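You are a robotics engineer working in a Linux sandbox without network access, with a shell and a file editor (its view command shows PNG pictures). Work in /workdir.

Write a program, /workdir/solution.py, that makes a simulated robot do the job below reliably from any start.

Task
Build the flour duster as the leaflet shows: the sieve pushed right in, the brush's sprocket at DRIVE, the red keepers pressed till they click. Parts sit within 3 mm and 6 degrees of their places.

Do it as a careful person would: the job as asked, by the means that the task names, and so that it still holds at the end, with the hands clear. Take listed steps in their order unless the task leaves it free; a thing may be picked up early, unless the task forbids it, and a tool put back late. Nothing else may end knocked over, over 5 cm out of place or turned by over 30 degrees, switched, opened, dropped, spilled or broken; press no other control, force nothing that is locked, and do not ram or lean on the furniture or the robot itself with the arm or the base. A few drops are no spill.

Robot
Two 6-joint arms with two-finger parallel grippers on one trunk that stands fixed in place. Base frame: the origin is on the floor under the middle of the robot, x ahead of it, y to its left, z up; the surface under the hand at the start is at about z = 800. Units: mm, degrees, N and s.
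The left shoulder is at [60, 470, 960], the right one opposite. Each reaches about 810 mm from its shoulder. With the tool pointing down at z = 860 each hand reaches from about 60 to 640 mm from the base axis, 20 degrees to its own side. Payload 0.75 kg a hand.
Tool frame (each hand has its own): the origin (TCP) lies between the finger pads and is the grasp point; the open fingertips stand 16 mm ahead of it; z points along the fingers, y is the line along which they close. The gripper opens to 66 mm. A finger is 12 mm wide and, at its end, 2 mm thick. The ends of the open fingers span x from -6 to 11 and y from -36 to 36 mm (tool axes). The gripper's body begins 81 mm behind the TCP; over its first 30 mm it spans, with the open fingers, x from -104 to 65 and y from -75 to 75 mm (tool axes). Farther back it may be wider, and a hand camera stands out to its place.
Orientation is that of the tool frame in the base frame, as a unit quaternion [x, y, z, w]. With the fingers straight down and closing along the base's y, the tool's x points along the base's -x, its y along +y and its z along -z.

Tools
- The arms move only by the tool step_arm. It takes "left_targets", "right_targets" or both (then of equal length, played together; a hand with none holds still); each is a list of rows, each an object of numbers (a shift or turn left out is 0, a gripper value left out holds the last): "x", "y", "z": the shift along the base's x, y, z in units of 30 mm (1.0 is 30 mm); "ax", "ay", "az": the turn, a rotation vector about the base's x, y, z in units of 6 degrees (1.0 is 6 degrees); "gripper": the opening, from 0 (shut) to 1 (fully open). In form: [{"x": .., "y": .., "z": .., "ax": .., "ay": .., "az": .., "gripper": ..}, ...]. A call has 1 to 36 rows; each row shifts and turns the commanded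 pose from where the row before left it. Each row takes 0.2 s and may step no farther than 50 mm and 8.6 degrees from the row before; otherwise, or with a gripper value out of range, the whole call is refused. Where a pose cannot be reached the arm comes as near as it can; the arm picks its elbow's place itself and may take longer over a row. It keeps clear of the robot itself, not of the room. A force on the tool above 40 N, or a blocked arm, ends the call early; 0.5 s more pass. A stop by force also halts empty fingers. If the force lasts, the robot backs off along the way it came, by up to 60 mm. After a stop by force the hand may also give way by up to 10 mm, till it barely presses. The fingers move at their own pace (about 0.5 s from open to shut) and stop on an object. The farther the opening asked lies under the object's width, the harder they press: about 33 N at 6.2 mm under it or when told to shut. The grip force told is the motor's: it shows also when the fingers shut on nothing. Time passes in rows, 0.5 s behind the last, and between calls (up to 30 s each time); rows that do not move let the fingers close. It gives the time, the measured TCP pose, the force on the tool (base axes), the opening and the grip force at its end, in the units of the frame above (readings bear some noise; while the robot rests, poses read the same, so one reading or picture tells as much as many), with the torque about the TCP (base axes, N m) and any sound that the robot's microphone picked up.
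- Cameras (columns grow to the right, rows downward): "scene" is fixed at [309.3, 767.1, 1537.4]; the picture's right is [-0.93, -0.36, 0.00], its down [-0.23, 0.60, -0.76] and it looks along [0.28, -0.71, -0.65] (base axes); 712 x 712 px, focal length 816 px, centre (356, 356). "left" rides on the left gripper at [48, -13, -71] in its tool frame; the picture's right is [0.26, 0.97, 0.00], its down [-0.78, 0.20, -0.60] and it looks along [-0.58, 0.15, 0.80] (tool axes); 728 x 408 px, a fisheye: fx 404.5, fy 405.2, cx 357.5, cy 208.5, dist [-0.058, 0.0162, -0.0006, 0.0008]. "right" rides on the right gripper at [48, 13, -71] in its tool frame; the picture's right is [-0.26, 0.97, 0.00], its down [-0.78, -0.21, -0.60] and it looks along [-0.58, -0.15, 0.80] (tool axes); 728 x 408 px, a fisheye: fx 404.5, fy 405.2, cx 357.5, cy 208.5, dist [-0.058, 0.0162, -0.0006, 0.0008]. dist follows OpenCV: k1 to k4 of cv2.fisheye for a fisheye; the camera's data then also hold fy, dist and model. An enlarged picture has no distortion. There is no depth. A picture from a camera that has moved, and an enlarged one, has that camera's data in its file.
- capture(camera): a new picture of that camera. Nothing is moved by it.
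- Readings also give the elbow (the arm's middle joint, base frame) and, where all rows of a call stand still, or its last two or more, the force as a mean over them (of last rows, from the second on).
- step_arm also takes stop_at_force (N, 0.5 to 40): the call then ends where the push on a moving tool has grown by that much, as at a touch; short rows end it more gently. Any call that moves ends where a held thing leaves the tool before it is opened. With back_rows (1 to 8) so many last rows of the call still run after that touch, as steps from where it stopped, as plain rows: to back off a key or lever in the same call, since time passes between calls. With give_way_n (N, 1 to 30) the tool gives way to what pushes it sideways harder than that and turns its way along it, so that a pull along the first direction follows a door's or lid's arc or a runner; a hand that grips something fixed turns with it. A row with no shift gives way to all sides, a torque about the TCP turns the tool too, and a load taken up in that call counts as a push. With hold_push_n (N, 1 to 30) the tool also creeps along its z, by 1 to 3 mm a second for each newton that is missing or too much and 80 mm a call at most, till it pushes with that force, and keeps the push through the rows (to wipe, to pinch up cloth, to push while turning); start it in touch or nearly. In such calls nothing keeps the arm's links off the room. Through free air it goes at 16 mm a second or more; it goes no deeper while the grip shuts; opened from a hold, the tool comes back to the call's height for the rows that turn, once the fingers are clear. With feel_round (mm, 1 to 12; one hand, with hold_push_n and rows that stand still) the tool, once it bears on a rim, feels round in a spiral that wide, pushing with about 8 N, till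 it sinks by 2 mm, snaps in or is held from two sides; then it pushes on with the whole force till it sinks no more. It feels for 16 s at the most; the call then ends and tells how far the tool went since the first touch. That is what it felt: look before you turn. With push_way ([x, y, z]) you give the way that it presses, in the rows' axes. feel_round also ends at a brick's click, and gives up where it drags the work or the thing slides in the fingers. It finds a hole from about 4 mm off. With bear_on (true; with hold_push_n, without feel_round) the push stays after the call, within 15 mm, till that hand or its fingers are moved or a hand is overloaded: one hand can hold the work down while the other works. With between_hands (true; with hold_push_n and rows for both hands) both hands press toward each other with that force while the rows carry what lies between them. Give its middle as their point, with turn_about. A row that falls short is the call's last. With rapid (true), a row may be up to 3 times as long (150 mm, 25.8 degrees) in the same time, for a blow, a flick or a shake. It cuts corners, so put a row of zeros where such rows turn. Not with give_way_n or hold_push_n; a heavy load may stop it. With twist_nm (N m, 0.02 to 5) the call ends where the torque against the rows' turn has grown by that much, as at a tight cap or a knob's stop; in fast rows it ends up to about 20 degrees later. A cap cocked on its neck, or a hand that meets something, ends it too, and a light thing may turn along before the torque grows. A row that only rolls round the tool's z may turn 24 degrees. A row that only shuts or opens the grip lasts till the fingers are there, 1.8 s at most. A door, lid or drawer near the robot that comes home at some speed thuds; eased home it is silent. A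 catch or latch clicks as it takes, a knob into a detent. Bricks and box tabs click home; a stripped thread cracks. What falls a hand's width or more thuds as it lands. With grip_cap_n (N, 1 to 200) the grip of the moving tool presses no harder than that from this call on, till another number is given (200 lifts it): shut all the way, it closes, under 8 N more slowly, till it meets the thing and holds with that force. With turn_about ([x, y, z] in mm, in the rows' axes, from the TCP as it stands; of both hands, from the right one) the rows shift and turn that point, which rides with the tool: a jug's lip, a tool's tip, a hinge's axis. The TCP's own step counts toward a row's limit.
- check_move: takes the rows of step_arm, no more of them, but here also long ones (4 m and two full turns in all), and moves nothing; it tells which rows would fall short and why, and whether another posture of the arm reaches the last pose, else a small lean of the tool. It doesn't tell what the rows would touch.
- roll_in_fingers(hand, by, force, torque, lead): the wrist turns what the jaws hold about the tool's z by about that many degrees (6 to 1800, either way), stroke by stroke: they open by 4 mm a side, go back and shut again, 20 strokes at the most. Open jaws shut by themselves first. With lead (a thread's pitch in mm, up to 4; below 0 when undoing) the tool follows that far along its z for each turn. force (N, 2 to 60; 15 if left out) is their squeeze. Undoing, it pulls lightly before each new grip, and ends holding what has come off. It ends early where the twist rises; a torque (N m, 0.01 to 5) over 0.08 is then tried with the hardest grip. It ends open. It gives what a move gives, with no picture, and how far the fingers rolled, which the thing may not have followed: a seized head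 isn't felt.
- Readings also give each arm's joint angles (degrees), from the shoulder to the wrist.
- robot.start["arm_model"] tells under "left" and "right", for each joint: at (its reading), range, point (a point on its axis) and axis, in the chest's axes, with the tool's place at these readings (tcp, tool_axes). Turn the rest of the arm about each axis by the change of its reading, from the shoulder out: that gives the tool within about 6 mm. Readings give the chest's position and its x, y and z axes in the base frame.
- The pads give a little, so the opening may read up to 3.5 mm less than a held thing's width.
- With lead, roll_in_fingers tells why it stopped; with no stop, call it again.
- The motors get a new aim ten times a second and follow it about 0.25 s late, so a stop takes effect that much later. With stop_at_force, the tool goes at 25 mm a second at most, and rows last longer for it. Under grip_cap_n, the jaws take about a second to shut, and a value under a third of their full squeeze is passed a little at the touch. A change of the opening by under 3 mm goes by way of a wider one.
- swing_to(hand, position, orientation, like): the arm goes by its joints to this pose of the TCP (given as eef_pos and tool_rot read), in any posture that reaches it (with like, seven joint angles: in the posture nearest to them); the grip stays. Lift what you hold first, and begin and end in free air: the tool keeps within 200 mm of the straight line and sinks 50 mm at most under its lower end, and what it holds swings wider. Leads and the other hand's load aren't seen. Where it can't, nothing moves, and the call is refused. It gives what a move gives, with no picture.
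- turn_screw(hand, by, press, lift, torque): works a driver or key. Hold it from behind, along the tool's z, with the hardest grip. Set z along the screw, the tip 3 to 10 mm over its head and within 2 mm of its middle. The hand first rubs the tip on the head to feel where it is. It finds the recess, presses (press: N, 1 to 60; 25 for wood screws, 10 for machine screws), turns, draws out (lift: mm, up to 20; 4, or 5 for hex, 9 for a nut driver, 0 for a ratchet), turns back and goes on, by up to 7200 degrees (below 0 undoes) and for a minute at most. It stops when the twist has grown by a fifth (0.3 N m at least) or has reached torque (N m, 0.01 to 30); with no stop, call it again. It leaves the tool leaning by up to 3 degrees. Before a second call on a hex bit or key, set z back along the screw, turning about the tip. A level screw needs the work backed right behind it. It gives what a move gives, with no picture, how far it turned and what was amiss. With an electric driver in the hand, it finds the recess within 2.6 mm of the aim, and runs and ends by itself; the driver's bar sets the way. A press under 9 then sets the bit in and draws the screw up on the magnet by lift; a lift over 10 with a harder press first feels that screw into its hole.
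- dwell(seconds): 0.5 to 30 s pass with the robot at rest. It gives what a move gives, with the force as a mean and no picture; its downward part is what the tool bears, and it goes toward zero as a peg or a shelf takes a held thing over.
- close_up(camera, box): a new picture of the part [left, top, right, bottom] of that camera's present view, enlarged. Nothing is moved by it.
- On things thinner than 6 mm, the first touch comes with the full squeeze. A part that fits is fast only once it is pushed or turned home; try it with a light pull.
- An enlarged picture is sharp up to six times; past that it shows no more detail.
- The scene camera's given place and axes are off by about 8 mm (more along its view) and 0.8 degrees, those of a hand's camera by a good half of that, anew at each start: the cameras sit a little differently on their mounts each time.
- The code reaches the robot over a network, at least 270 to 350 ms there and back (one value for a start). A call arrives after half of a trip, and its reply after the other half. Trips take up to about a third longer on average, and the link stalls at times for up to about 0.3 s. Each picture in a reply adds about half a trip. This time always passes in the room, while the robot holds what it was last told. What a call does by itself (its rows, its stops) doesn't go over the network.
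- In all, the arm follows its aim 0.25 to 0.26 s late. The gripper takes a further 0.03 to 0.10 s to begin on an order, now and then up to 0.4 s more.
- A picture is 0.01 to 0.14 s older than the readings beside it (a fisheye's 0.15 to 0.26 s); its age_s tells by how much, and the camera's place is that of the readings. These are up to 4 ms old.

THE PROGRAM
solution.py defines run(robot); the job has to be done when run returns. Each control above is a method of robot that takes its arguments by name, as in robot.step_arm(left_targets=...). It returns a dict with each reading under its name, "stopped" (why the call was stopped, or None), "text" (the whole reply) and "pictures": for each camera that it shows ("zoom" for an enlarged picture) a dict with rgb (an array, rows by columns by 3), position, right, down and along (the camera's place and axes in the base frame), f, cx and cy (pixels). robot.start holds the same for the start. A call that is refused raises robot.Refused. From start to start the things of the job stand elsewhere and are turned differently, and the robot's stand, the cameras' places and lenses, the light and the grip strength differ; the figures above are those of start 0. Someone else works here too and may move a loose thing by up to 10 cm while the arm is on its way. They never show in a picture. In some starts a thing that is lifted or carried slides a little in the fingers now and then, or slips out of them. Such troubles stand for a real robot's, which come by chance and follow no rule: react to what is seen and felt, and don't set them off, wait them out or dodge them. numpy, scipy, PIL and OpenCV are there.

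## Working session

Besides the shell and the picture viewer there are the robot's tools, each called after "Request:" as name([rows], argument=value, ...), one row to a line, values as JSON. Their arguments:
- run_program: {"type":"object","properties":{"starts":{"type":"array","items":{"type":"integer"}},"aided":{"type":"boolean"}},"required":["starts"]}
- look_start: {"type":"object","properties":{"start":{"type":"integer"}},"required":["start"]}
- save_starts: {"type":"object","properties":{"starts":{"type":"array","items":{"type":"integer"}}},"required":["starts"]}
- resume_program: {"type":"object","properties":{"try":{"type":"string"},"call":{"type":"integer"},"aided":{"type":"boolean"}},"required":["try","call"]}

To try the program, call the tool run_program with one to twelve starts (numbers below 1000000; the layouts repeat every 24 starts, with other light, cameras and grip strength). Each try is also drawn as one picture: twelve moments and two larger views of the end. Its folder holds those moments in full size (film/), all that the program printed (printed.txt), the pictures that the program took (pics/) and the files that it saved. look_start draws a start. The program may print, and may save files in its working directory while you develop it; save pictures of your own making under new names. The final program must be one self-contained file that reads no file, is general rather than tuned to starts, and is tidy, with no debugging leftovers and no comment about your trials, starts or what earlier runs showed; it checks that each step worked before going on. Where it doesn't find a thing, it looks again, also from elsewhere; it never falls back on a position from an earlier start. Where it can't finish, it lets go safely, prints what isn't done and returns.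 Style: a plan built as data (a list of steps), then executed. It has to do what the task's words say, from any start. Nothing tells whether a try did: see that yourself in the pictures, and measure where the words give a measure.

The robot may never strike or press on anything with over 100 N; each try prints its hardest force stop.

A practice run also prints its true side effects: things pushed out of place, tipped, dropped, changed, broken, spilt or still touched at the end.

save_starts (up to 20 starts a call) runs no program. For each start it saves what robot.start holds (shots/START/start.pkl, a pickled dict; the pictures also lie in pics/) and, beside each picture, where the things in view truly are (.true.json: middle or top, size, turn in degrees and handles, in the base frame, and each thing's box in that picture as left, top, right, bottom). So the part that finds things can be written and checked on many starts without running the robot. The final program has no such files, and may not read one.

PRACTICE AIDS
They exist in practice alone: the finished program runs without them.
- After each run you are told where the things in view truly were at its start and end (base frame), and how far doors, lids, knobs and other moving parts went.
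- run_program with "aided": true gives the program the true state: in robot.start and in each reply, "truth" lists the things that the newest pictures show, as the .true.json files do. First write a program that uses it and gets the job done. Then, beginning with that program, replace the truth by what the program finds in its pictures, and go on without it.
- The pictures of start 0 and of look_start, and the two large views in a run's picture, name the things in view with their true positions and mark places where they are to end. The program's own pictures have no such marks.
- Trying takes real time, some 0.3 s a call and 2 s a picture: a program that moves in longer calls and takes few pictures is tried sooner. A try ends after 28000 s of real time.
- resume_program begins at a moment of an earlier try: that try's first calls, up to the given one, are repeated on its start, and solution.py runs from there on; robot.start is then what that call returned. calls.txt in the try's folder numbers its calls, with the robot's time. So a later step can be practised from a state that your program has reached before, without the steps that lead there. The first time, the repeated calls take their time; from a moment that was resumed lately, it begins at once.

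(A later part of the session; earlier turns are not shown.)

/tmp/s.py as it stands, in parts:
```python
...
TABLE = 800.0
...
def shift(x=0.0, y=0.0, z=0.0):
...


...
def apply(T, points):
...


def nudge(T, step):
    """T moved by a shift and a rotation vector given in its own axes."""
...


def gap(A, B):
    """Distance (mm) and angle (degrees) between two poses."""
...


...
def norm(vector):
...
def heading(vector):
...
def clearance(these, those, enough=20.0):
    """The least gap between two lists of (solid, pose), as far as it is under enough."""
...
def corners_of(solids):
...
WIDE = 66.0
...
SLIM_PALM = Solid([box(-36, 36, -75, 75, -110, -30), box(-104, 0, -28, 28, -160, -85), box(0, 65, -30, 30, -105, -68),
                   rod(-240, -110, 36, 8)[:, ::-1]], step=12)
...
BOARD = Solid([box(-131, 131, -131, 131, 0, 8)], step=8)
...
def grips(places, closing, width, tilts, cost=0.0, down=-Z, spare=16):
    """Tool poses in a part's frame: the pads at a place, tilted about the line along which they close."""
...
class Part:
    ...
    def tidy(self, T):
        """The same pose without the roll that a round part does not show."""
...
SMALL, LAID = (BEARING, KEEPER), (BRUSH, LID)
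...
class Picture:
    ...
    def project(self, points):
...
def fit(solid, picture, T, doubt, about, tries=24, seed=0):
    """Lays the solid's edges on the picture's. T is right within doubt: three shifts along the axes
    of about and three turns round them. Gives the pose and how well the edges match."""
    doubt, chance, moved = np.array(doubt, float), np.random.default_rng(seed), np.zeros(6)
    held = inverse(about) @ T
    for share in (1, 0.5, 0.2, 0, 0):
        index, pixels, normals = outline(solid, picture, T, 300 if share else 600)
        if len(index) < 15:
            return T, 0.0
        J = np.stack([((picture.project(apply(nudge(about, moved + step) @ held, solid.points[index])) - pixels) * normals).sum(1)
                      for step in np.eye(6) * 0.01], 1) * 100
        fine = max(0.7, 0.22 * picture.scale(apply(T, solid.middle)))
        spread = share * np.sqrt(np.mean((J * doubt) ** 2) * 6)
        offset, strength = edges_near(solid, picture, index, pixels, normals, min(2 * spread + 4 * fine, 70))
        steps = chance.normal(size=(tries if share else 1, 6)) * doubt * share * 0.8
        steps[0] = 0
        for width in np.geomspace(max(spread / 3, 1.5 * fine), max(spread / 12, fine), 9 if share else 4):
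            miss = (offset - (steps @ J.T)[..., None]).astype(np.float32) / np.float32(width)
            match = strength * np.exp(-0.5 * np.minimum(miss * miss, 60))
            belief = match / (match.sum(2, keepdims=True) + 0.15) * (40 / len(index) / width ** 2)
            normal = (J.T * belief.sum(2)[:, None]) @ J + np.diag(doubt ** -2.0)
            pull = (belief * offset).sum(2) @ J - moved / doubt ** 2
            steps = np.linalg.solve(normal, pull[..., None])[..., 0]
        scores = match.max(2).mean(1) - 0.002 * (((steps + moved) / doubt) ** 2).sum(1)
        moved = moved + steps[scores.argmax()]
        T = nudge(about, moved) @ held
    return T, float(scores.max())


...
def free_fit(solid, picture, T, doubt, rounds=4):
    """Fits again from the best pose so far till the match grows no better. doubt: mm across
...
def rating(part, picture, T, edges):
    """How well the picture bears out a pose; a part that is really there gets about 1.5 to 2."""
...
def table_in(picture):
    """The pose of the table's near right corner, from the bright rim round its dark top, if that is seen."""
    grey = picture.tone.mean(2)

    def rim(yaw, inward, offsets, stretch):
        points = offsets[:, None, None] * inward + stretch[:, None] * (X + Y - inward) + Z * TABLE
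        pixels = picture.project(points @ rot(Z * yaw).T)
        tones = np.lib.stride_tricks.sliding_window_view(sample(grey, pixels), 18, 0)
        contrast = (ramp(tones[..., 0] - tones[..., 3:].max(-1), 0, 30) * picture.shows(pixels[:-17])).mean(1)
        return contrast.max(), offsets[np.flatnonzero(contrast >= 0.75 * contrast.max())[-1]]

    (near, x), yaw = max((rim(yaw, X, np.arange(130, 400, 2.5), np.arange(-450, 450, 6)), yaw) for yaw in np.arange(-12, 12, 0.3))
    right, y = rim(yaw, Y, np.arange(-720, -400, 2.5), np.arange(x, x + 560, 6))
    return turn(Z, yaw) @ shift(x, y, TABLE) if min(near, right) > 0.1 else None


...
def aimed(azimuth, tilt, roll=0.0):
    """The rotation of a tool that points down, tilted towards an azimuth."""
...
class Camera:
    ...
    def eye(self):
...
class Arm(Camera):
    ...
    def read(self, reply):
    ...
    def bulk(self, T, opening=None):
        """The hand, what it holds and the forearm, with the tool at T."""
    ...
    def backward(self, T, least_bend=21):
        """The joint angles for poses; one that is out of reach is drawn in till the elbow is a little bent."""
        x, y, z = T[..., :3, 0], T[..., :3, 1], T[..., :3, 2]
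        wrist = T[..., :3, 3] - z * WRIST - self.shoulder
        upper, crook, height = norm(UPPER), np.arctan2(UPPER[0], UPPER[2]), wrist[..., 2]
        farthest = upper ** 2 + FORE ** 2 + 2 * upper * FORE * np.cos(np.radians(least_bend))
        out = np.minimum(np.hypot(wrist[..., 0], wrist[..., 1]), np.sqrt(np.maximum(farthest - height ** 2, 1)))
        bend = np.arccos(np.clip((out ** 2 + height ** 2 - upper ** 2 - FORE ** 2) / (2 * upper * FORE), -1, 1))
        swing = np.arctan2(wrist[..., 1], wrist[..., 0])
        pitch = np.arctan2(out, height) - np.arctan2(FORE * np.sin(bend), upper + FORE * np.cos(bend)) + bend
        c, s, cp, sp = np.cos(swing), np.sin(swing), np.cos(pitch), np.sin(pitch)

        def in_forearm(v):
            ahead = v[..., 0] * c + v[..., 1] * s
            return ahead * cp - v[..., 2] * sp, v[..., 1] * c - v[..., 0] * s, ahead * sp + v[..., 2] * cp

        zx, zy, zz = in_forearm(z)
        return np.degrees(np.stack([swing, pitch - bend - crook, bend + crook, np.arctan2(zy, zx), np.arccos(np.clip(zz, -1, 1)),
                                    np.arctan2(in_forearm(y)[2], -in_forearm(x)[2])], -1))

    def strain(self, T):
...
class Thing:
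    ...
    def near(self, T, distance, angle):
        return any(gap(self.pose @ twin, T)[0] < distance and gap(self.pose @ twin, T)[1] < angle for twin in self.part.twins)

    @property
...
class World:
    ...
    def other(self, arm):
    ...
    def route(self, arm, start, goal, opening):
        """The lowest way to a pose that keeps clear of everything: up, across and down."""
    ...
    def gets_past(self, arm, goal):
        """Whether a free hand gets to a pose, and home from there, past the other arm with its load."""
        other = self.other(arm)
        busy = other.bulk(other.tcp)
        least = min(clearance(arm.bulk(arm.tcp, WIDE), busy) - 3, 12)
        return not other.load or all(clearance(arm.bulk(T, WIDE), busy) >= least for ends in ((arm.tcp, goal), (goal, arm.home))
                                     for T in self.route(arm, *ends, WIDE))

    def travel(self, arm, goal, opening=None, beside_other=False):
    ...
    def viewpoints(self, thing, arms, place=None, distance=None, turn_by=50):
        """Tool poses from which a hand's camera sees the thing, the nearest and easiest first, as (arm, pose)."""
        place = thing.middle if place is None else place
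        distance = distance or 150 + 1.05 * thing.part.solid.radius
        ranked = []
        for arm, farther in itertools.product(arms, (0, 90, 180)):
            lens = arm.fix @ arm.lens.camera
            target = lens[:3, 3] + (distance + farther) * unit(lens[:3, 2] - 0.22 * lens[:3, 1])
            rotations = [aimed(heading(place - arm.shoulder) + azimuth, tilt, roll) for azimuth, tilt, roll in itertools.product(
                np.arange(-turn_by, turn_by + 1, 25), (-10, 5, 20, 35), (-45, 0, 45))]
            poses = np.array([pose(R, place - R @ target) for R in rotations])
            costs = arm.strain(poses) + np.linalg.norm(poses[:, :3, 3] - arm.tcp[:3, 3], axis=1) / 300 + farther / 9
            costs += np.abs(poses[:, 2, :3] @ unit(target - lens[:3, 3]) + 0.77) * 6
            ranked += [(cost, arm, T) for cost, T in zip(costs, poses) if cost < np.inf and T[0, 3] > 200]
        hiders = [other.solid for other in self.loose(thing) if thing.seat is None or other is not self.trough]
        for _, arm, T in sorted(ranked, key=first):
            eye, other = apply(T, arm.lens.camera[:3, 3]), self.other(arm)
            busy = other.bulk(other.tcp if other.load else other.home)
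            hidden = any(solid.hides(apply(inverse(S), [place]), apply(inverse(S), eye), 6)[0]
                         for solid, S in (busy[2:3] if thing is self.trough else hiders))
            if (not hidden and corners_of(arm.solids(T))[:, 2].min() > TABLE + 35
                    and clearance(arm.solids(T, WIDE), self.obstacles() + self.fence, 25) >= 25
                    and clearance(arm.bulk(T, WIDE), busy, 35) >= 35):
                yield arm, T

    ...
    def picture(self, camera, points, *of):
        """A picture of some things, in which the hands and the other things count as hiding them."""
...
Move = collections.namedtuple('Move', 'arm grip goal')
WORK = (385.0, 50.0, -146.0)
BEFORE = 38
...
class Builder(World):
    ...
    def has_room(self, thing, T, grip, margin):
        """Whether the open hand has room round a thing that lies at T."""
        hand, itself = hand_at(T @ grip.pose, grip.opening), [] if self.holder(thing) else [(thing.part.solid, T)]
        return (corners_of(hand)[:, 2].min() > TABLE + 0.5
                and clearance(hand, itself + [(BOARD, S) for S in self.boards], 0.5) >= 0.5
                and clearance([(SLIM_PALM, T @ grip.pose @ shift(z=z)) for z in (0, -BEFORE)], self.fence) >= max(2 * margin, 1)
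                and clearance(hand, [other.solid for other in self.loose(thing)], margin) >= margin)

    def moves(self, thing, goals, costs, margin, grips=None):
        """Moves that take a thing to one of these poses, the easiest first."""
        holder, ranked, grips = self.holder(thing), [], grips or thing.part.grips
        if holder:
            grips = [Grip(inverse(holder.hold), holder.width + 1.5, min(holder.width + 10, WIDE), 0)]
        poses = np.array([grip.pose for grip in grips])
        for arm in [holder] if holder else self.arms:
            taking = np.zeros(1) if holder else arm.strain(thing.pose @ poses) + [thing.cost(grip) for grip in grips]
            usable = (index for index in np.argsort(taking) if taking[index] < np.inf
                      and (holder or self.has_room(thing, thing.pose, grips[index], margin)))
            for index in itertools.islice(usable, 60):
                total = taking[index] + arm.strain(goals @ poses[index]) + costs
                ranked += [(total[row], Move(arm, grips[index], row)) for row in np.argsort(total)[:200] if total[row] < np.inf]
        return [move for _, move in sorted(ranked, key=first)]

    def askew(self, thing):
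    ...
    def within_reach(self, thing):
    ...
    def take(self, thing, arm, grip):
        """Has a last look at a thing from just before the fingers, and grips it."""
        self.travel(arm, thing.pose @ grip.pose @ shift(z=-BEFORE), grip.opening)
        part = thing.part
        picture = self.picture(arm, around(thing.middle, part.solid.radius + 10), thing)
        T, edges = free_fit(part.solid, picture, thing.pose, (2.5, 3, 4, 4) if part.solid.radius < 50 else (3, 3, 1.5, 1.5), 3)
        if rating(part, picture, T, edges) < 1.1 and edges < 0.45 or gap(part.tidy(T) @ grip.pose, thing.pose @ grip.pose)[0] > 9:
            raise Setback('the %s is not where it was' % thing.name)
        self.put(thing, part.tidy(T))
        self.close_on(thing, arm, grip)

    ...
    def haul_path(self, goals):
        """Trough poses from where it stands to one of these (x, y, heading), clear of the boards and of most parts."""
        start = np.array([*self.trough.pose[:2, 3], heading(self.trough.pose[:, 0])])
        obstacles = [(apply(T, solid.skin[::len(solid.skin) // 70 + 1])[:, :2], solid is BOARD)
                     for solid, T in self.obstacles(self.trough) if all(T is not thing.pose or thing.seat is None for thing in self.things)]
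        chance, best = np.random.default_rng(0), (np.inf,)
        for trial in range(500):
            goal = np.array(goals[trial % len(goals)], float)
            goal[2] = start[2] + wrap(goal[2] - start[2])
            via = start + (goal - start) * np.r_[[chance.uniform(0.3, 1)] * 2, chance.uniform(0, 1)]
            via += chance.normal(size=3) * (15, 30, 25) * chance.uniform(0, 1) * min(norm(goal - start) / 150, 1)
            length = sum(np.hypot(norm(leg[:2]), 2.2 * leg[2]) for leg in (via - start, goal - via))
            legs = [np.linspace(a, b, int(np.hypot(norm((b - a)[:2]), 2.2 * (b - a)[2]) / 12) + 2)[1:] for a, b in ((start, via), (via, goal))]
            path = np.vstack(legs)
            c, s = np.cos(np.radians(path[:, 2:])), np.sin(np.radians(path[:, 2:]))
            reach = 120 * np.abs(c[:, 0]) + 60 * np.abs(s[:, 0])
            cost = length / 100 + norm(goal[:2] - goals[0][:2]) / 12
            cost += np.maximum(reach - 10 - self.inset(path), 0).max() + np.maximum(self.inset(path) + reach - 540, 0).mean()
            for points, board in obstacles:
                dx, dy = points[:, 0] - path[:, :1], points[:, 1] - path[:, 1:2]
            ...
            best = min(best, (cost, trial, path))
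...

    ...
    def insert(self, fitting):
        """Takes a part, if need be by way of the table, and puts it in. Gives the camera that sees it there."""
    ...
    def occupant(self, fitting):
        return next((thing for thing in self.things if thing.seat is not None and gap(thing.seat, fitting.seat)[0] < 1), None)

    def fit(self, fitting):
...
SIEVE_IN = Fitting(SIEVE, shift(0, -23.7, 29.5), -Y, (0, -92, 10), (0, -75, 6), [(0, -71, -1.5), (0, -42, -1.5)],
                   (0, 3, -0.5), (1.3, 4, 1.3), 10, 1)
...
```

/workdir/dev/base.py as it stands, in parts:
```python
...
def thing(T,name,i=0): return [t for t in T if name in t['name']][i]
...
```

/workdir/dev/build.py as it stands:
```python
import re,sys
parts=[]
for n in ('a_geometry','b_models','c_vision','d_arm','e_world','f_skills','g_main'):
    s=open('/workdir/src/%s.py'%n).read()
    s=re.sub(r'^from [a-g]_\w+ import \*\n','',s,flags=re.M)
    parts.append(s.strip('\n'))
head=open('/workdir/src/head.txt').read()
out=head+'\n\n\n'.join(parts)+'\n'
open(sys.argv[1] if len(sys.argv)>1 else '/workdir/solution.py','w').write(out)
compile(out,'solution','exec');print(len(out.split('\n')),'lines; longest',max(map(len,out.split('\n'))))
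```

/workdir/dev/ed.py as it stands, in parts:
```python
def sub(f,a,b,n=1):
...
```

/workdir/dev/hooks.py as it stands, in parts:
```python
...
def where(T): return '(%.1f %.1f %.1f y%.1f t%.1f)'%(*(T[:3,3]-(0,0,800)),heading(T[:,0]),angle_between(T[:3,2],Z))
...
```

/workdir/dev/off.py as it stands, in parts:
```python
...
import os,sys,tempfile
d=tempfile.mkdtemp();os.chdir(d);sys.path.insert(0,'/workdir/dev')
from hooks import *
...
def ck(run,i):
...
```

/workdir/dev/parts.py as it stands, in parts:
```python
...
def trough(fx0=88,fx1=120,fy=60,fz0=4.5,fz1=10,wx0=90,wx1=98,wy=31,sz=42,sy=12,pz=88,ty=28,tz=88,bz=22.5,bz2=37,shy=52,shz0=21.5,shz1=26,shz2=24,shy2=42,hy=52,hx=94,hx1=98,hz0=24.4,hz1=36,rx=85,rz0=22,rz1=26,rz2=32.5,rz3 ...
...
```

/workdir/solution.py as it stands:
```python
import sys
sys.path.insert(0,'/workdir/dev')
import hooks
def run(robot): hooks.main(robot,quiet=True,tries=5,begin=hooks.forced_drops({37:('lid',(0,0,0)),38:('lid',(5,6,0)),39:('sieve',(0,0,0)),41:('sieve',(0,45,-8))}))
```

```bash
cd /workdir; cat > /tmp/e1.py <<'EOF'
import sys; sys.path.insert(0,'/workdir/dev')
from ed import *
sub('src/c_vision.py','''        J = np.stack([((picture.project(apply(nudge(about, moved + step) @ held, solid.points[index])) - pixels) * normals).sum(1)
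                      for step in np.eye(6) * 0.01], 1) * 100
''','''        nudged = [picture.project(apply(nudge(about, moved + step) @ held, solid.points[index])) for step in np.eye(6) / 100]
        J = ((np.array(nudged) - pixels) * normals).sum(2).T * 100
''')
sub('src/c_vision.py','''    (near, x), yaw = max((rim(yaw, X, np.arange(130, 400, 2.5), np.arange(-450, 450, 6)), yaw) for yaw in np.arange(-12, 12, 0.3))
''','''    (near, x), yaw = max((rim(yaw, X, np.arange(130, 400, 2.5), np.arange(-450, 450, 6)), yaw)
                         for yaw in np.arange(-12, 12, 0.3))
''')
sub('src/d_arm.py','''        return np.degrees(np.stack([swing, pitch - bend - crook, bend + crook, np.arctan2(zy, zx), np.arccos(np.clip(zz, -1, 1)),
                                    np.arctan2(in_forearm(y)[2], -in_forearm(x)[2])], -1))
''','''        hand = [np.arctan2(zy, zx), np.arccos(np.clip(zz, -1, 1)), np.arctan2(in_forearm(y)[2], -in_forearm(x)[2])]
        return np.degrees(np.stack([swing, pitch - bend - crook, bend + crook, *hand], -1))
''')
sub('src/e_world.py','''        return any(gap(self.pose @ twin, T)[0] < distance and gap(self.pose @ twin, T)[1] < angle for twin in self.part.twins)
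''','''        return any(np.less(gap(self.pose @ twin, T), (distance, angle)).all() for twin in self.part.twins)
''')
sub('src/e_world.py','''        return not other.load or all(clearance(arm.bulk(T, WIDE), busy) >= least for ends in ((arm.tcp, goal), (goal, arm.home))
                                     for T in self.route(arm, *ends, WIDE))
''','''        return not other.load or all(clearance(arm.bulk(T, WIDE), busy) >= least
                                     for ends in ((arm.tcp, goal), (goal, arm.home)) for T in self.route(arm, *ends, WIDE))
''')
sub('src/e_world.py','''            rotations = [aimed(heading(place - arm.shoulder) + azimuth, tilt, roll) for azimuth, tilt, roll in itertools.product(
                np.arange(-turn_by, turn_by + 1, 25), (-10, 5, 20, 35), (-45, 0, 45))]
''','''            azimuths = heading(place - arm.shoulder) + np.arange(-turn_by, turn_by + 1, 25)
            rotations = [aimed(*angles) for angles in itertools.product(azimuths, (-10, 5, 20, 35), (-45, 0, 45))]
''')
sub('src/f_skills.py','''        return (corners_of(hand)[:, 2].min() > TABLE + 0.5
''','''        palm = [(SLIM_PALM, T @ grip.pose @ shift(z=z)) for z in (0, -BEFORE)]
        return (corners_of(hand)[:, 2].min() > TABLE + 0.5
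''')
sub('src/f_skills.py','''clearance([(SLIM_PALM, T @ grip.pose @ shift(z=z)) for z in (0, -BEFORE)], self.fence)''','''clearance(palm, self.fence)''')
sub('src/f_skills.py','''                ranked += [(total[row], Move(arm, grips[index], row)) for row in np.argsort(total)[:200] if total[row] < np.inf]
''','''                ranked += [(total[row], Move(arm, grips[index], row))
                           for row in np.argsort(total)[:200] if total[row] < np.inf]
''')
sub('src/f_skills.py','''        T, edges = free_fit(part.solid, picture, thing.pose, (2.5, 3, 4, 4) if part.solid.radius < 50 else (3, 3, 1.5, 1.5), 3)
        if rating(part, picture, T, edges) < 1.1 and edges < 0.45 or gap(part.tidy(T) @ grip.pose, thing.pose @ grip.pose)[0] > 9:
''','''        T, edges = free_fit(part.solid, picture, thing.pose, (2.5, 3, 4, 4) if part in SMALL else (3, 3, 1.5, 1.5), 3)
        moved, _ = gap(part.tidy(T) @ grip.pose, thing.pose @ grip.pose)
        if rating(part, picture, T, edges) < 1.1 and edges < 0.45 or moved > 9:
''')
sub('src/f_skills.py','''        obstacles = [(apply(T, solid.skin[::len(solid.skin) // 70 + 1])[:, :2], solid is BOARD)
                     for solid, T in self.obstacles(self.trough) if all(T is not thing.pose or thing.seat is None for thing in self.things)]
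''','''        fitted = [thing for thing in self.things if thing.seat is not None]
        obstacles = [(apply(T, solid.skin[::len(solid.skin) // 70 + 1])[:, :2], solid is BOARD)
                     for solid, T in self.obstacles(self.trough, *fitted)]
''')
sub('src/f_skills.py','''            length = sum(np.hypot(norm(leg[:2]), 2.2 * leg[2]) for leg in (via - start, goal - via))
            legs = [np.linspace(a, b, int(np.hypot(norm((b - a)[:2]), 2.2 * (b - a)[2]) / 12) + 2)[1:] for a, b in ((start, via), (via, goal))]
            path = np.vstack(legs)
''','''            legs = [(a, b, norm((b - a) * (1, 1, 2.2))) for a, b in ((start, via), (via, goal))]
            path = np.vstack([np.linspace(a, b, int(length / 12) + 2)[1:] for a, b, length in legs])
''')
sub('src/f_skills.py',"cost = length / 100 + norm(goal[:2]","cost = sum(length for _, _, length in legs) / 100 + norm(goal[:2]")
sub('src/f_skills.py','''        return next((thing for thing in self.things if thing.seat is not None and gap(thing.seat, fitting.seat)[0] < 1), None)
''','''        fitted = (thing for thing in self.things if thing.seat is not None)
        return next((thing for thing in fitted if gap(thing.seat, fitting.seat)[0] < 1), None)
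''')
EOF
python /tmp/e1.py; python dev/build.py /tmp/s.py; cd dev; python t43.py 2>&1 | head -2; python - <<'EOF'
from off import *
job=ck('037_start40',4);p=job.haul_path([np.array(WORK)]);print(len(p),where(p[-1]),job.trough.near(job.trough.pose,1,1),job.trough.near(shift(5)@job.trough.pose,1,1),job.occupant(SIEVE_IN))
print(len(list(itertools.islice(job.viewpoints(job.trough,job.arms),5))),job.within_reach(job.things[1]))
job=ck('037_start40',12);print(job.occupant(SIEVE_IN).name,len(job.haul_path([np.array(WORK)+(20,20,0)])))
EOF
grep -n "#" /tmp/s.py | grep -v "# -----"
```

```text
2057 lines; longest 125
033_start55 [11.2 -7.9 -2.2  0.2  0.1 -0.1] 2.6s 0.69/0.0 0.49/22.3 0.69/0.0 0.69/0.0 0.69/0.0 0.69/0.0 0.69/0.0 
033_start24 [ 2.7  3.6  0.  -0.1  0.4  0.4] 3.8s 0.76/0.0 0.76/0.0 0.76/0.0 0.76/0.0 0.76/0.0 0.76/0.0 0.76/0.0 
28 (385.0 50.0 0.0 y-146.0 t0.0) True False None
5 True
sieve 4
976:    # ---- room to move
1100:    # ---- seeing
1195:    # ---- calibration
1300:# seat: the part's pose in the trough. out: the way back out of it, in the trough's axes. The part is measured at
1301:# hover, lined up at ready, has entered after the places of inside and is pushed on to home: these are offsets from
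1302:# the seat; what is laid in is not pushed. slack: how well it must be lined up. spare: how much the fingers
1303:# open to let go. watched: from how many sides the other hand's camera looks on; with none, the hand's own does.
1328:    # ---- choosing grips and places
1452:    # ---- taking and setting down
1587:    # ---- bringing the trough within reach
1706:    # ---- fitting
```

```bash
cd /workdir && python dev/build.py && wc -l solution.py && python -c "import ast;ast.parse(open('solution.py').read())" && head -80 solution.py && ls
```

```text
2057 lines; longest 125
2056 solution.py
"""Builds the flour duster: sieve, bearings, brush, keepers and lid go into the trough, in this order.

The parts are found by laying models of their shapes on the pictures. The arms and cameras are first measured
against the trough, which is then slid to where both hands reach it. Each part is looked at in the fingers, lined up,
put in and looked at again. The plan is the list PLAN at the end of this file.
"""
import collections
import contextlib
import itertools
import re

import cv2
import numpy as np
from scipy.optimize import least_squares
from scipy.spatial import ConvexHull
from scipy.spatial.transform import Rotation

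# ---------------------------------------------------------------- geometry

X, Y, Z = np.eye(3)
TABLE = 800.0


def rot(vector):
    return cv2.Rodrigues(np.radians(np.asarray(vector, float)))[0]


def rotvec(matrix):
    return Rotation.from_matrix(matrix[:3, :3]).as_rotvec(degrees=True)


def pose(rotation=None, place=(0, 0, 0)):
    T = np.eye(4)
    if rotation is not None:
        T[:3, :3] = rotation
    T[:3, 3] = place
    return T


def shift(x=0.0, y=0.0, z=0.0):
    return pose(None, (x, y, z))


def turn(axis, angle):
    return pose(rot(axis * angle))


def flat(x, y, z, yaw):
    return pose(rot(Z * yaw), (x, y, z))


def levelled(T):
    return flat(T[0, 3], T[1, 3], TABLE, heading(T[:, 0]))


def inverse(T):
    return pose(T[:3, :3].T, -T[:3, :3].T @ T[:3, 3])


def apply(T, points):
    return np.asarray(points, float) @ T[:3, :3].T + T[:3, 3]


def nudge(T, step):
    """T moved by a shift and a rotation vector given in its own axes."""
    return T @ pose(rot(step[3:]), step[:3])


def gap(A, B):
    """Distance (mm) and angle (degrees) between two poses."""
    return norm(A[:3, 3] - B[:3, 3]), norm(rotvec(A[:3, :3].T @ B[:3, :3]))


def blend(A, B, t):
    return pose(A[:3, :3] @ rot(t * rotvec(A[:3, :3].T @ B[:3, :3])), (1 - t) * A[:3, 3] + t * B[:3, 3])


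def norm(vector):
    return float(np.linalg.norm(vector))

dev
mont.py
ov.py
pics
runs
shots
solution.py
src
start0
v
```

Request:
run_program(starts=[100,101,102,103,104,105,106,107,108,109,110,111], aided=false)

```text
start 100: the program ran to its end; ended at 867 s after 364 calls; force stops 0; side effects: none; picture: runs/038_start100/film.png
truly, at the start (base frame, mm): flour duster trough middle [655.0, -67.0, 844.0], turned -104.0 degrees; sieve drawer middle [742.0, 265.0, 824.0], turned -90.0 degrees; shaft bearing middle [567.0, 353.0, 816.0], turned -171.0 degrees; shaft bearing middle [502.0, 199.0, 816.0], turned -65.0 degrees; brush roller middle [511.0, -418.0, 833.0], turned -82.0 degrees; duster lid middle [507.0, -138.0, 816.0], turned -87.0 degrees; bearing keeper middle [428.0, 134.0, 813.0], turned -180.0 degrees; bearing keeper middle [575.0, 161.0, 821.0], turned -171.0 degrees
truly, at the end (base frame, mm): flour duster trough middle [388.0, 32.0, 844.0], turned -143.0 degrees; sieve drawer middle [373.0, 52.0, 837.0], turned -144.0 degrees; shaft bearing middle [312.0, -24.0, 851.0], turned -144.0 degrees; brush roller middle [384.0, 29.0, 856.0], turned -144.0 degrees; duster lid middle [387.0, 32.0, 896.0], turned -144.0 degrees; bearing keeper middle [463.0, 88.0, 874.0], turned -143.0 degrees; bearing keeper middle [312.0, -24.0, 874.0], turned -143.0 degrees
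truly, parts that move: dial turns from 0 (shut) to 355 (open) degrees: 0 at the start, 0 to 0 on the way, 0 at the end
push the sieve in: the sieve has shifted in the fingers
The flour duster is built.

start 101: the program ran to its end; ended at 810 s after 334 calls; force stops 0; side effects: none; picture: runs/038_start101/film.png
truly, at the start (base frame, mm): flour duster trough middle [523.0, -130.0, 844.0], turned 9.0 degrees; sieve drawer middle [721.0, 310.0, 824.0], turned 91.0 degrees; shaft bearing middle [630.0, 380.0, 817.0], turned -23.0 degrees; shaft bearing middle [626.0, 52.0, 809.0], turned 102.0 degrees; brush roller middle [551.0, -383.0, 833.0], turned -89.0 degrees; duster lid middle [708.0, -438.0, 824.0], turned -116.0 degrees; bearing keeper middle [551.0, 257.0, 821.0], turned -148.0 degrees; bearing keeper middle [651.0, 123.0, 808.0], turned 29.0 degrees; tool box lid middle [570.0, 835.0, 975.0], turned to -0.0 degrees (shut 0.0, open 100.0); steel tool box middle [575.0, 844.0, 885.0], turned -90.0 degrees
truly, at the end (base frame, mm): flour duster trough middle [390.0, 49.0, 844.0], turned -142.0 degrees; sieve drawer middle [376.0, 68.0, 837.0], turned -142.0 degrees; shaft bearing middle [464.0, 107.0, 851.0], turned -142.0 degrees; shaft bearing middle [316.0, -10.0, 851.0], turned 38.0 degrees; brush roller middle [388.0, 46.0, 856.0], turned -142.0 degrees; duster lid middle [390.0, 49.0, 896.0], turned -142.0 degrees; bearing keeper middle [463.0, 107.0, 874.0], turned -142.0 degrees; bearing keeper middle [316.0, -9.0, 874.0], turned -141.0 degrees
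truly, parts that move: tool box lid turns from 0 (shut) to 100 (open) degrees: -0 at the start, -0 to -0 on the way, -0 at the end; dial turns from 0 (shut) to 355 (open) degrees: 0 at the start, 0 to 0 on the way, 0 at the end
The flour duster is built.

start 102: the program ran to its end; ended at 575 s after 233 calls; force stops 0; side effects: none; picture: runs/038_start102/film.png
truly, at the start (base frame, mm): flour duster trough middle [447.0, 46.0, 844.0], turned 177.0 degrees; sieve drawer middle [671.0, 295.0, 817.0], turned -67.0 degrees; shaft bearing middle [599.0, 143.0, 809.0], turned 63.0 degrees; shaft bearing middle [465.0, 487.0, 817.0], turned -27.0 degrees; brush roller middle [529.0, -226.0, 833.0], turned -98.0 degrees; duster lid middle [692.0, -125.0, 824.0], turned 94.0 degrees; bearing keeper middle [489.0, 443.0, 821.0], turned -117.0 degrees; bearing keeper middle [534.0, 367.0, 821.0], turned 39.0 degrees; green parts board middle [588.0, 400.0, 808.0], turned -70.0 degrees; green fittings board middle [604.0, -232.0, 818.0], turned -98.0 degrees
truly, at the end (base frame, mm): flour duster trough middle [384.0, 49.0, 844.0], turned -148.0 degrees; sieve drawer middle [372.0, 70.0, 837.0], turned -148.0 degrees; shaft bearing middle [305.0, -2.0, 851.0], turned 33.0 degrees; shaft bearing middle [464.0, 99.0, 851.0], turned -148.0 degrees; brush roller middle [382.0, 47.0, 856.0], turned -148.0 degrees; duster lid middle [384.0, 49.0, 896.0], turned -147.0 degrees; bearing keeper middle [464.0, 100.0, 874.0], turned -147.0 degrees; bearing keeper middle [305.0, -1.0, 874.0], turned 33.0 degrees
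truly, parts that move: dial turns from 0 (shut) to 355 (open) degrees: 0 at the start, 0 to 0 on the way, 0 at the end
lay the brush in: the trough is not where it was
The flour duster is built.

start 103: the program ran to its end; ended at 861 s after 369 calls; force stops 0; side effects: timer was pushed out of place; picture: runs/038_start103/film.png
truly, at the start (base frame, mm): flour duster trough middle [430.0, -90.0, 844.0], turned 4.0 degrees; sieve drawer middle [743.0, 261.0, 824.0], turned 20.0 degrees; shaft bearing middle [550.0, 178.0, 817.0], turned -12.0 degrees; shaft bearing middle [459.0, 25.0, 809.0], turned 128.0 degrees; brush roller middle [566.0, -364.0, 833.0], turned -90.0 degrees; duster lid middle [437.0, -285.0, 816.0], turned 96.0 degrees; bearing keeper middle [396.0, 135.0, 813.0], turned -32.0 degrees; bearing keeper middle [452.0, 201.0, 813.0], turned -8.0 degrees; green parts board middle [640.0, 220.0, 808.0], turned -90.0 degrees; green fittings board middle [640.0, -360.0, 818.0], turned -90.0 degrees
truly, at the end (base frame, mm): flour duster trough middle [387.0, 26.0, 844.0], turned -142.0 degrees; sieve drawer middle [372.0, 44.0, 837.0], turned -142.0 degrees; shaft bearing middle [313.0, -32.0, 851.0], turned 38.0 degrees; shaft bearing middle [462.0, 83.0, 851.0], turned 38.0 degrees; brush roller middle [384.0, 23.0, 856.0], turned -142.0 degrees; duster lid middle [386.0, 26.0, 896.0], turned 38.0 degrees; bearing keeper middle [462.0, 83.0, 874.0], turned 38.0 degrees; bearing keeper middle [313.0, -31.0, 874.0], turned 38.0 degrees
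truly, parts that move: dial turns from 0 (shut) to 355 (open) degrees: 0 at the start, 0 to 0.2 on the way, 0.2 at the end
push the sieve in: the left arm did not get there: stopped in row 8 (left hand): the held thing left the tool; the commanded pose is now the measured one
push the sieve in: the sieve has shifted in the fingers
seat the bearing opposite DRIVE: the bearing is not where it was
lay the brush in: the right arm did not get there: stopped in row 1 (right hand): the held thing left the tool; the commanded pose is now the measured one
lay the brush in: the right arm did not get there: stopped in row 10 (right hand): the held thing left the tool; the commanded pose is now the measured one
The flour duster is built.

start 104: the program ran to its end; ended at 633 s after 262 calls; force stops 0; side effects: none; picture: runs/038_start104/film.png
truly, at the start (base frame, mm): flour duster trough middle [604.0, 33.0, 844.0], turned -126.0 degrees; sieve drawer middle [716.0, 361.0, 824.0], turned 16.0 degrees; shaft bearing middle [582.0, 319.0, 817.0], turned 124.0 degrees; shaft bearing middle [569.0, 216.0, 817.0], turned 56.0 degrees; brush roller middle [512.0, -326.0, 833.0], turned -76.0 degrees; duster lid middle [646.0, -377.0, 824.0], turned -97.0 degrees; bearing keeper middle [559.0, 458.0, 821.0], turned -102.0 degrees; bearing keeper middle [533.0, 347.0, 821.0], turned 18.0 degrees; green parts board middle [610.0, 334.0, 808.0], turned -87.0 degrees; green fittings board middle [584.0, -304.0, 818.0], turned -76.0 degrees
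truly, at the end (base frame, mm): flour duster trough middle [376.0, 55.0, 844.0], turned -146.0 degrees; sieve drawer middle [362.0, 75.0, 837.0], turned -146.0 degrees; shaft bearing middle [454.0, 108.0, 851.0], turned 34.0 degrees; shaft bearing middle [298.0, 2.0, 851.0], turned 34.0 degrees; brush roller middle [373.0, 53.0, 856.0], turned -146.0 degrees; duster lid middle [376.0, 55.0, 896.0], turned -146.0 degrees; bearing keeper middle [453.0, 108.0, 874.0], turned -145.0 degrees; bearing keeper middle [298.0, 2.0, 874.0], turned 34.0 degrees
truly, parts that move: dial turns from 0 (shut) to 355 (open) degrees: 0 at the start, 0 to 0 on the way, 0 at the end
The flour duster is built.

start 105: the program ran to its end; ended at 609 s after 263 calls; force stops 0; side effects: none; picture: runs/038_start105/film.png
truly, at the start (base frame, mm): flour duster trough middle [618.0, 75.0, 844.0], turned -78.0 degrees; sieve drawer middle [736.0, 466.0, 820.0], turned 121.0 degrees; shaft bearing middle [581.0, 353.0, 817.0], turned 39.0 degrees; shaft bearing middle [458.0, 184.0, 809.0], turned -180.0 degrees; brush roller middle [568.0, -225.0, 833.0], turned -89.0 degrees; duster lid middle [352.0, -134.0, 816.0], turned -77.0 degrees; bearing keeper middle [357.0, 411.0, 813.0], turned -164.0 degrees; bearing keeper middle [610.0, 410.0, 821.0], turned -24.0 degrees; green parts board middle [640.0, 370.0, 808.0], turned -90.0 degrees; dial middle [540.0, 650.0, 848.0], turned to 0.0 degrees (shut 0.0, open 355.0); kitchen timer middle [540.0, 650.0, 817.0], turned -90.0 degrees
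truly, at the end (base frame, mm): flour duster trough middle [388.0, 56.0, 844.0], turned -146.0 degrees; sieve drawer middle [374.0, 75.0, 837.0], turned -146.0 degrees; shaft bearing middle [466.0, 108.0, 851.0], turned 34.0 degrees; shaft bearing middle [310.0, 4.0, 851.0], turned -146.0 degrees; brush roller middle [384.0, 53.0, 856.0], turned -146.0 degrees; duster lid middle [388.0, 55.0, 896.0], turned -146.0 degrees; bearing keeper middle [310.0, 3.0, 874.0], turned -146.0 degrees
truly, parts that move: dial turns from 0 (shut) to 355 (open) degrees: 0 at the start, 0 to 0 on the way, 0 at the end
The flour duster is built.

start 106: the program ran to its end; ended at 613 s after 267 calls; force stops 0; side effects: none; picture: runs/038_start106/film.png
truly, at the start (base frame, mm): flour duster trough middle [403.0, 59.0, 844.0], turned 33.0 degrees; sieve drawer middle [441.0, 306.0, 812.0], turned -17.0 degrees; shaft bearing middle [567.0, 21.0, 809.0], turned 175.0 degrees; shaft bearing middle [582.0, 86.0, 809.0], turned 177.0 degrees; brush roller middle [515.0, -231.0, 833.0], turned -82.0 degrees; duster lid middle [650.0, -242.0, 824.0], turned 140.0 degrees; bearing keeper middle [593.0, 343.0, 821.0], turned 96.0 degrees; bearing keeper middle [607.0, 168.0, 813.0], turned 119.0 degrees; green fittings board middle [588.0, -217.0, 818.0], turned -82.0 degrees
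truly, at the end (base frame, mm): flour duster trough middle [376.0, 47.0, 844.0], turned -146.0 degrees; sieve drawer middle [362.0, 67.0, 837.0], turned -146.0 degrees; shaft bearing middle [299.0, -5.0, 851.0], turned -146.0 degrees; shaft bearing middle [454.0, 100.0, 851.0], turned 34.0 degrees; brush roller middle [373.0, 45.0, 856.0], turned -146.0 degrees; duster lid middle [377.0, 48.0, 896.0], turned -146.0 degrees; bearing keeper middle [455.0, 100.0, 874.0], turned 34.0 degrees; bearing keeper middle [298.0, -5.0, 874.0], turned 34.0 degrees
truly, parts that move: dial turns from 0 (shut) to 355 (open) degrees: 0 at the start, 0 to 0 on the way, 0 at the end
The flour duster is built.

start 107: the program ran to its end; ended at 703 s after 304 calls; force stops 0; side effects: none; picture: runs/038_start107/film.png
truly, at the start (base frame, mm): flour duster trough middle [655.0, 9.0, 844.0], turned -89.0 degrees; sieve drawer middle [700.0, 339.0, 824.0], turned -84.0 degrees; shaft bearing middle [492.0, 204.0, 808.0], turned -130.0 degrees; shaft bearing middle [529.0, 114.0, 809.0], turned 122.0 degrees; brush roller middle [533.0, -331.0, 833.0], turned -74.0 degrees; duster lid middle [632.0, -305.0, 824.0], turned -95.0 degrees; bearing keeper middle [514.0, 309.0, 821.0], turned 76.0 degrees; bearing keeper middle [561.0, 213.0, 821.0], turned -52.0 degrees; tool box lid middle [570.0, 935.0, 975.0], turned to -0.0 degrees (shut 0.0, open 100.0); dial middle [540.0, 600.0, 848.0], turned to 0.0 degrees (shut 0.0, open 355.0); kitchen timer middle [540.0, 600.0, 817.0], turned -90.0 degrees; steel tool box middle [575.0, 944.0, 885.0], turned -90.0 degrees; green fittings board middle [604.0, -307.0, 818.0], turned -74.0 degrees
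truly, at the end (base frame, mm): flour duster trough middle [376.0, 54.0, 844.0], turned -144.0 degrees; sieve drawer middle [363.0, 74.0, 837.0], turned -144.0 degrees; shaft bearing middle [300.0, -1.0, 851.0], turned -144.0 degrees; brush roller middle [373.0, 52.0, 856.0], turned -144.0 degrees; duster lid middle [377.0, 55.0, 896.0], turned -144.0 degrees; bearing keeper middle [452.0, 110.0, 874.0], turned 37.0 degrees; bearing keeper middle [301.0, -1.0, 874.0], turned -144.0 degrees
truly, parts that move: tool box lid turns from 0 (shut) to 100 (open) degrees: -0 at the start, -0 to -0 on the way, -0 at the end; dial turns from 0 (shut) to 355 (open) degrees: 0 at the start, 0 to 0 on the way, 0 at the end
bring the trough within reach: the trough is not where it was
The flour duster is built.

start 108: the program ran to its end; ended at 635 s after 267 calls; force stops 0; side effects: none; picture: runs/038_start108/film.png
truly, at the start (base frame, mm): flour duster trough middle [653.0, 58.0, 844.0], turned -2.0 degrees; sieve drawer middle [687.0, 201.0, 815.0], turned 177.0 degrees; shaft bearing middle [587.0, 335.0, 817.0], turned 166.0 degrees; shaft bearing middle [629.0, 415.0, 817.0], turned -128.0 degrees; brush roller middle [531.0, -283.0, 833.0], turned -100.0 degrees; duster lid middle [660.0, -300.0, 824.0], turned -100.0 degrees; bearing keeper middle [605.0, 377.0, 821.0], turned -95.0 degrees; bearing keeper middle [460.0, 158.0, 813.0], turned 30.0 degrees; green parts board middle [640.0, 320.0, 808.0], turned -90.0 degrees; green fittings board middle [605.0, -291.0, 818.0], turned -100.0 degrees
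truly, at the end (base frame, mm): flour duster trough middle [396.0, 54.0, 844.0], turned -141.0 degrees; sieve drawer middle [382.0, 73.0, 837.0], turned -141.0 degrees; shaft bearing middle [323.0, -5.0, 851.0], turned -142.0 degrees; brush roller middle [393.0, 50.0, 856.0], turned -141.0 degrees; duster lid middle [396.0, 54.0, 896.0], turned -141.0 degrees; bearing keeper middle [470.0, 113.0, 874.0], turned -141.0 degrees; bearing keeper middle [323.0, -5.0, 874.0], turned 39.0 degrees
truly, parts that move: dial turns from 0 (shut) to 355 (open) degrees: 0 at the start, 0 to 0 on the way, 0 at the end
bring the trough within reach: the keeper is not where it was
The flour duster is built.

start 109: the program ran to its end; ended at 754 s after 331 calls; force stops 0; side effects: none; picture: runs/038_start109/film.png
truly, at the start (base frame, mm): flour duster trough middle [666.0, 27.0, 844.0], turned -81.0 degrees; sieve drawer middle [708.0, 380.0, 824.0], turned 96.0 degrees; shaft bearing middle [484.0, 145.0, 809.0], turned -90.0 degrees; shaft bearing middle [486.0, 76.0, 809.0], turned 60.0 degrees; brush roller middle [536.0, -263.0, 833.0], turned -89.0 degrees; duster lid middle [663.0, -313.0, 824.0], turned -83.0 degrees; bearing keeper middle [449.0, 418.0, 813.0], turned -151.0 degrees; bearing keeper middle [540.0, 300.0, 821.0], turned -33.0 degrees; green fittings board middle [610.0, -257.0, 818.0], turned -89.0 degrees
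truly, at the end (base frame, mm): flour duster trough middle [380.0, 52.0, 844.0], turned -145.0 degrees; sieve drawer middle [367.0, 72.0, 837.0], turned -145.0 degrees; shaft bearing middle [302.0, -2.0, 851.0], turned -145.0 degrees; shaft bearing middle [457.0, 106.0, 851.0], turned 35.0 degrees; brush roller middle [375.0, 50.0, 856.0], turned -145.0 degrees; duster lid middle [379.0, 52.0, 896.0], turned 35.0 degrees; bearing keeper middle [457.0, 106.0, 874.0], turned -145.0 degrees; bearing keeper middle [302.0, -1.0, 874.0], turned -145.0 degrees
truly, parts that move: dial turns from 0 (shut) to 355 (open) degrees: 0 at the start, 0 to 0 on the way, 0 at the end
bring the trough within reach: the trough is not where it was
lay the brush in: the brush has shifted in the fingers
The flour duster is built.

start 110: the program ran to its end; ended at 599 s after 247 calls; force stops 0; side effects: none; picture: runs/038_start110/film.png
truly, at the start (base frame, mm): flour duster trough middle [624.0, 22.0, 844.0], turned -173.0 degrees; sieve drawer middle [635.0, 287.0, 820.0], turned 81.0 degrees; shaft bearing middle [530.0, 317.0, 817.0], turned -112.0 degrees; shaft bearing middle [408.0, 104.0, 809.0], turned -141.0 degrees; brush roller middle [526.0, -308.0, 833.0], turned -64.0 degrees; duster lid middle [618.0, -219.0, 824.0], turned 122.0 degrees; bearing keeper middle [529.0, 437.0, 821.0], turned -64.0 degrees; bearing keeper middle [469.0, 393.0, 813.0], turned -101.0 degrees; green parts board middle [640.0, 320.0, 808.0], turned -90.0 degrees; green fittings board middle [591.0, -272.0, 818.0], turned -64.0 degrees
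truly, at the end (base frame, mm): flour duster trough middle [391.0, 47.0, 844.0], turned -148.0 degrees; sieve drawer middle [379.0, 67.0, 837.0], turned -148.0 degrees; shaft bearing middle [470.0, 97.0, 851.0], turned -148.0 degrees; shaft bearing middle [312.0, -4.0, 851.0], turned -148.0 degrees; brush roller middle [389.0, 45.0, 856.0], turned -147.0 degrees; duster lid middle [390.0, 46.0, 896.0], turned -148.0 degrees; bearing keeper middle [471.0, 97.0, 874.0], turned -148.0 degrees; bearing keeper middle [312.0, -4.0, 874.0], turned -147.0 degrees
truly, parts that move: dial turns from 0 (shut) to 355 (open) degrees: 0 at the start, 0 to 0 on the way, 0 at the end
The flour duster is built.

start 111: the program ran to its end; ended at 792 s after 330 calls; force stops 0; side effects: none; picture: runs/038_start111/film.png
truly, at the start (base frame, mm): flour duster trough middle [668.0, -67.0, 844.0], turned -84.0 degrees; sieve drawer middle [711.0, 220.0, 824.0], turned -90.0 degrees; shaft bearing middle [630.0, 333.0, 817.0], turned -87.0 degrees; shaft bearing middle [556.0, -145.0, 809.0], turned 38.0 degrees; brush roller middle [511.0, -376.0, 833.0], turned -87.0 degrees; duster lid middle [601.0, -419.0, 824.0], turned 90.0 degrees; bearing keeper middle [410.0, 86.0, 813.0], turned 34.0 degrees; bearing keeper middle [482.0, 123.0, 808.0], turned -115.0 degrees; green parts board middle [640.0, 220.0, 808.0], turned -90.0 degrees
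truly, at the end (base frame, mm): flour duster trough middle [374.0, 32.0, 844.0], turned -143.0 degrees; sieve drawer middle [359.0, 50.0, 837.0], turned -143.0 degrees; shaft bearing middle [299.0, -25.0, 851.0], turned -143.0 degrees; brush roller middle [371.0, 29.0, 856.0], turned -143.0 degrees; duster lid middle [374.0, 31.0, 896.0], turned 37.0 degrees; bearing keeper middle [299.0, -25.0, 874.0], turned 37.0 degrees; bearing keeper middle [449.0, 88.0, 874.0], turned -143.0 degrees
truly, parts that move: dial turns from 0 (shut) to 355 (open) degrees: 0 at the start, 0 to 0 on the way, 0 at the end
push the sieve in: the sieve has shifted in the fingers
The flour duster is built.
```

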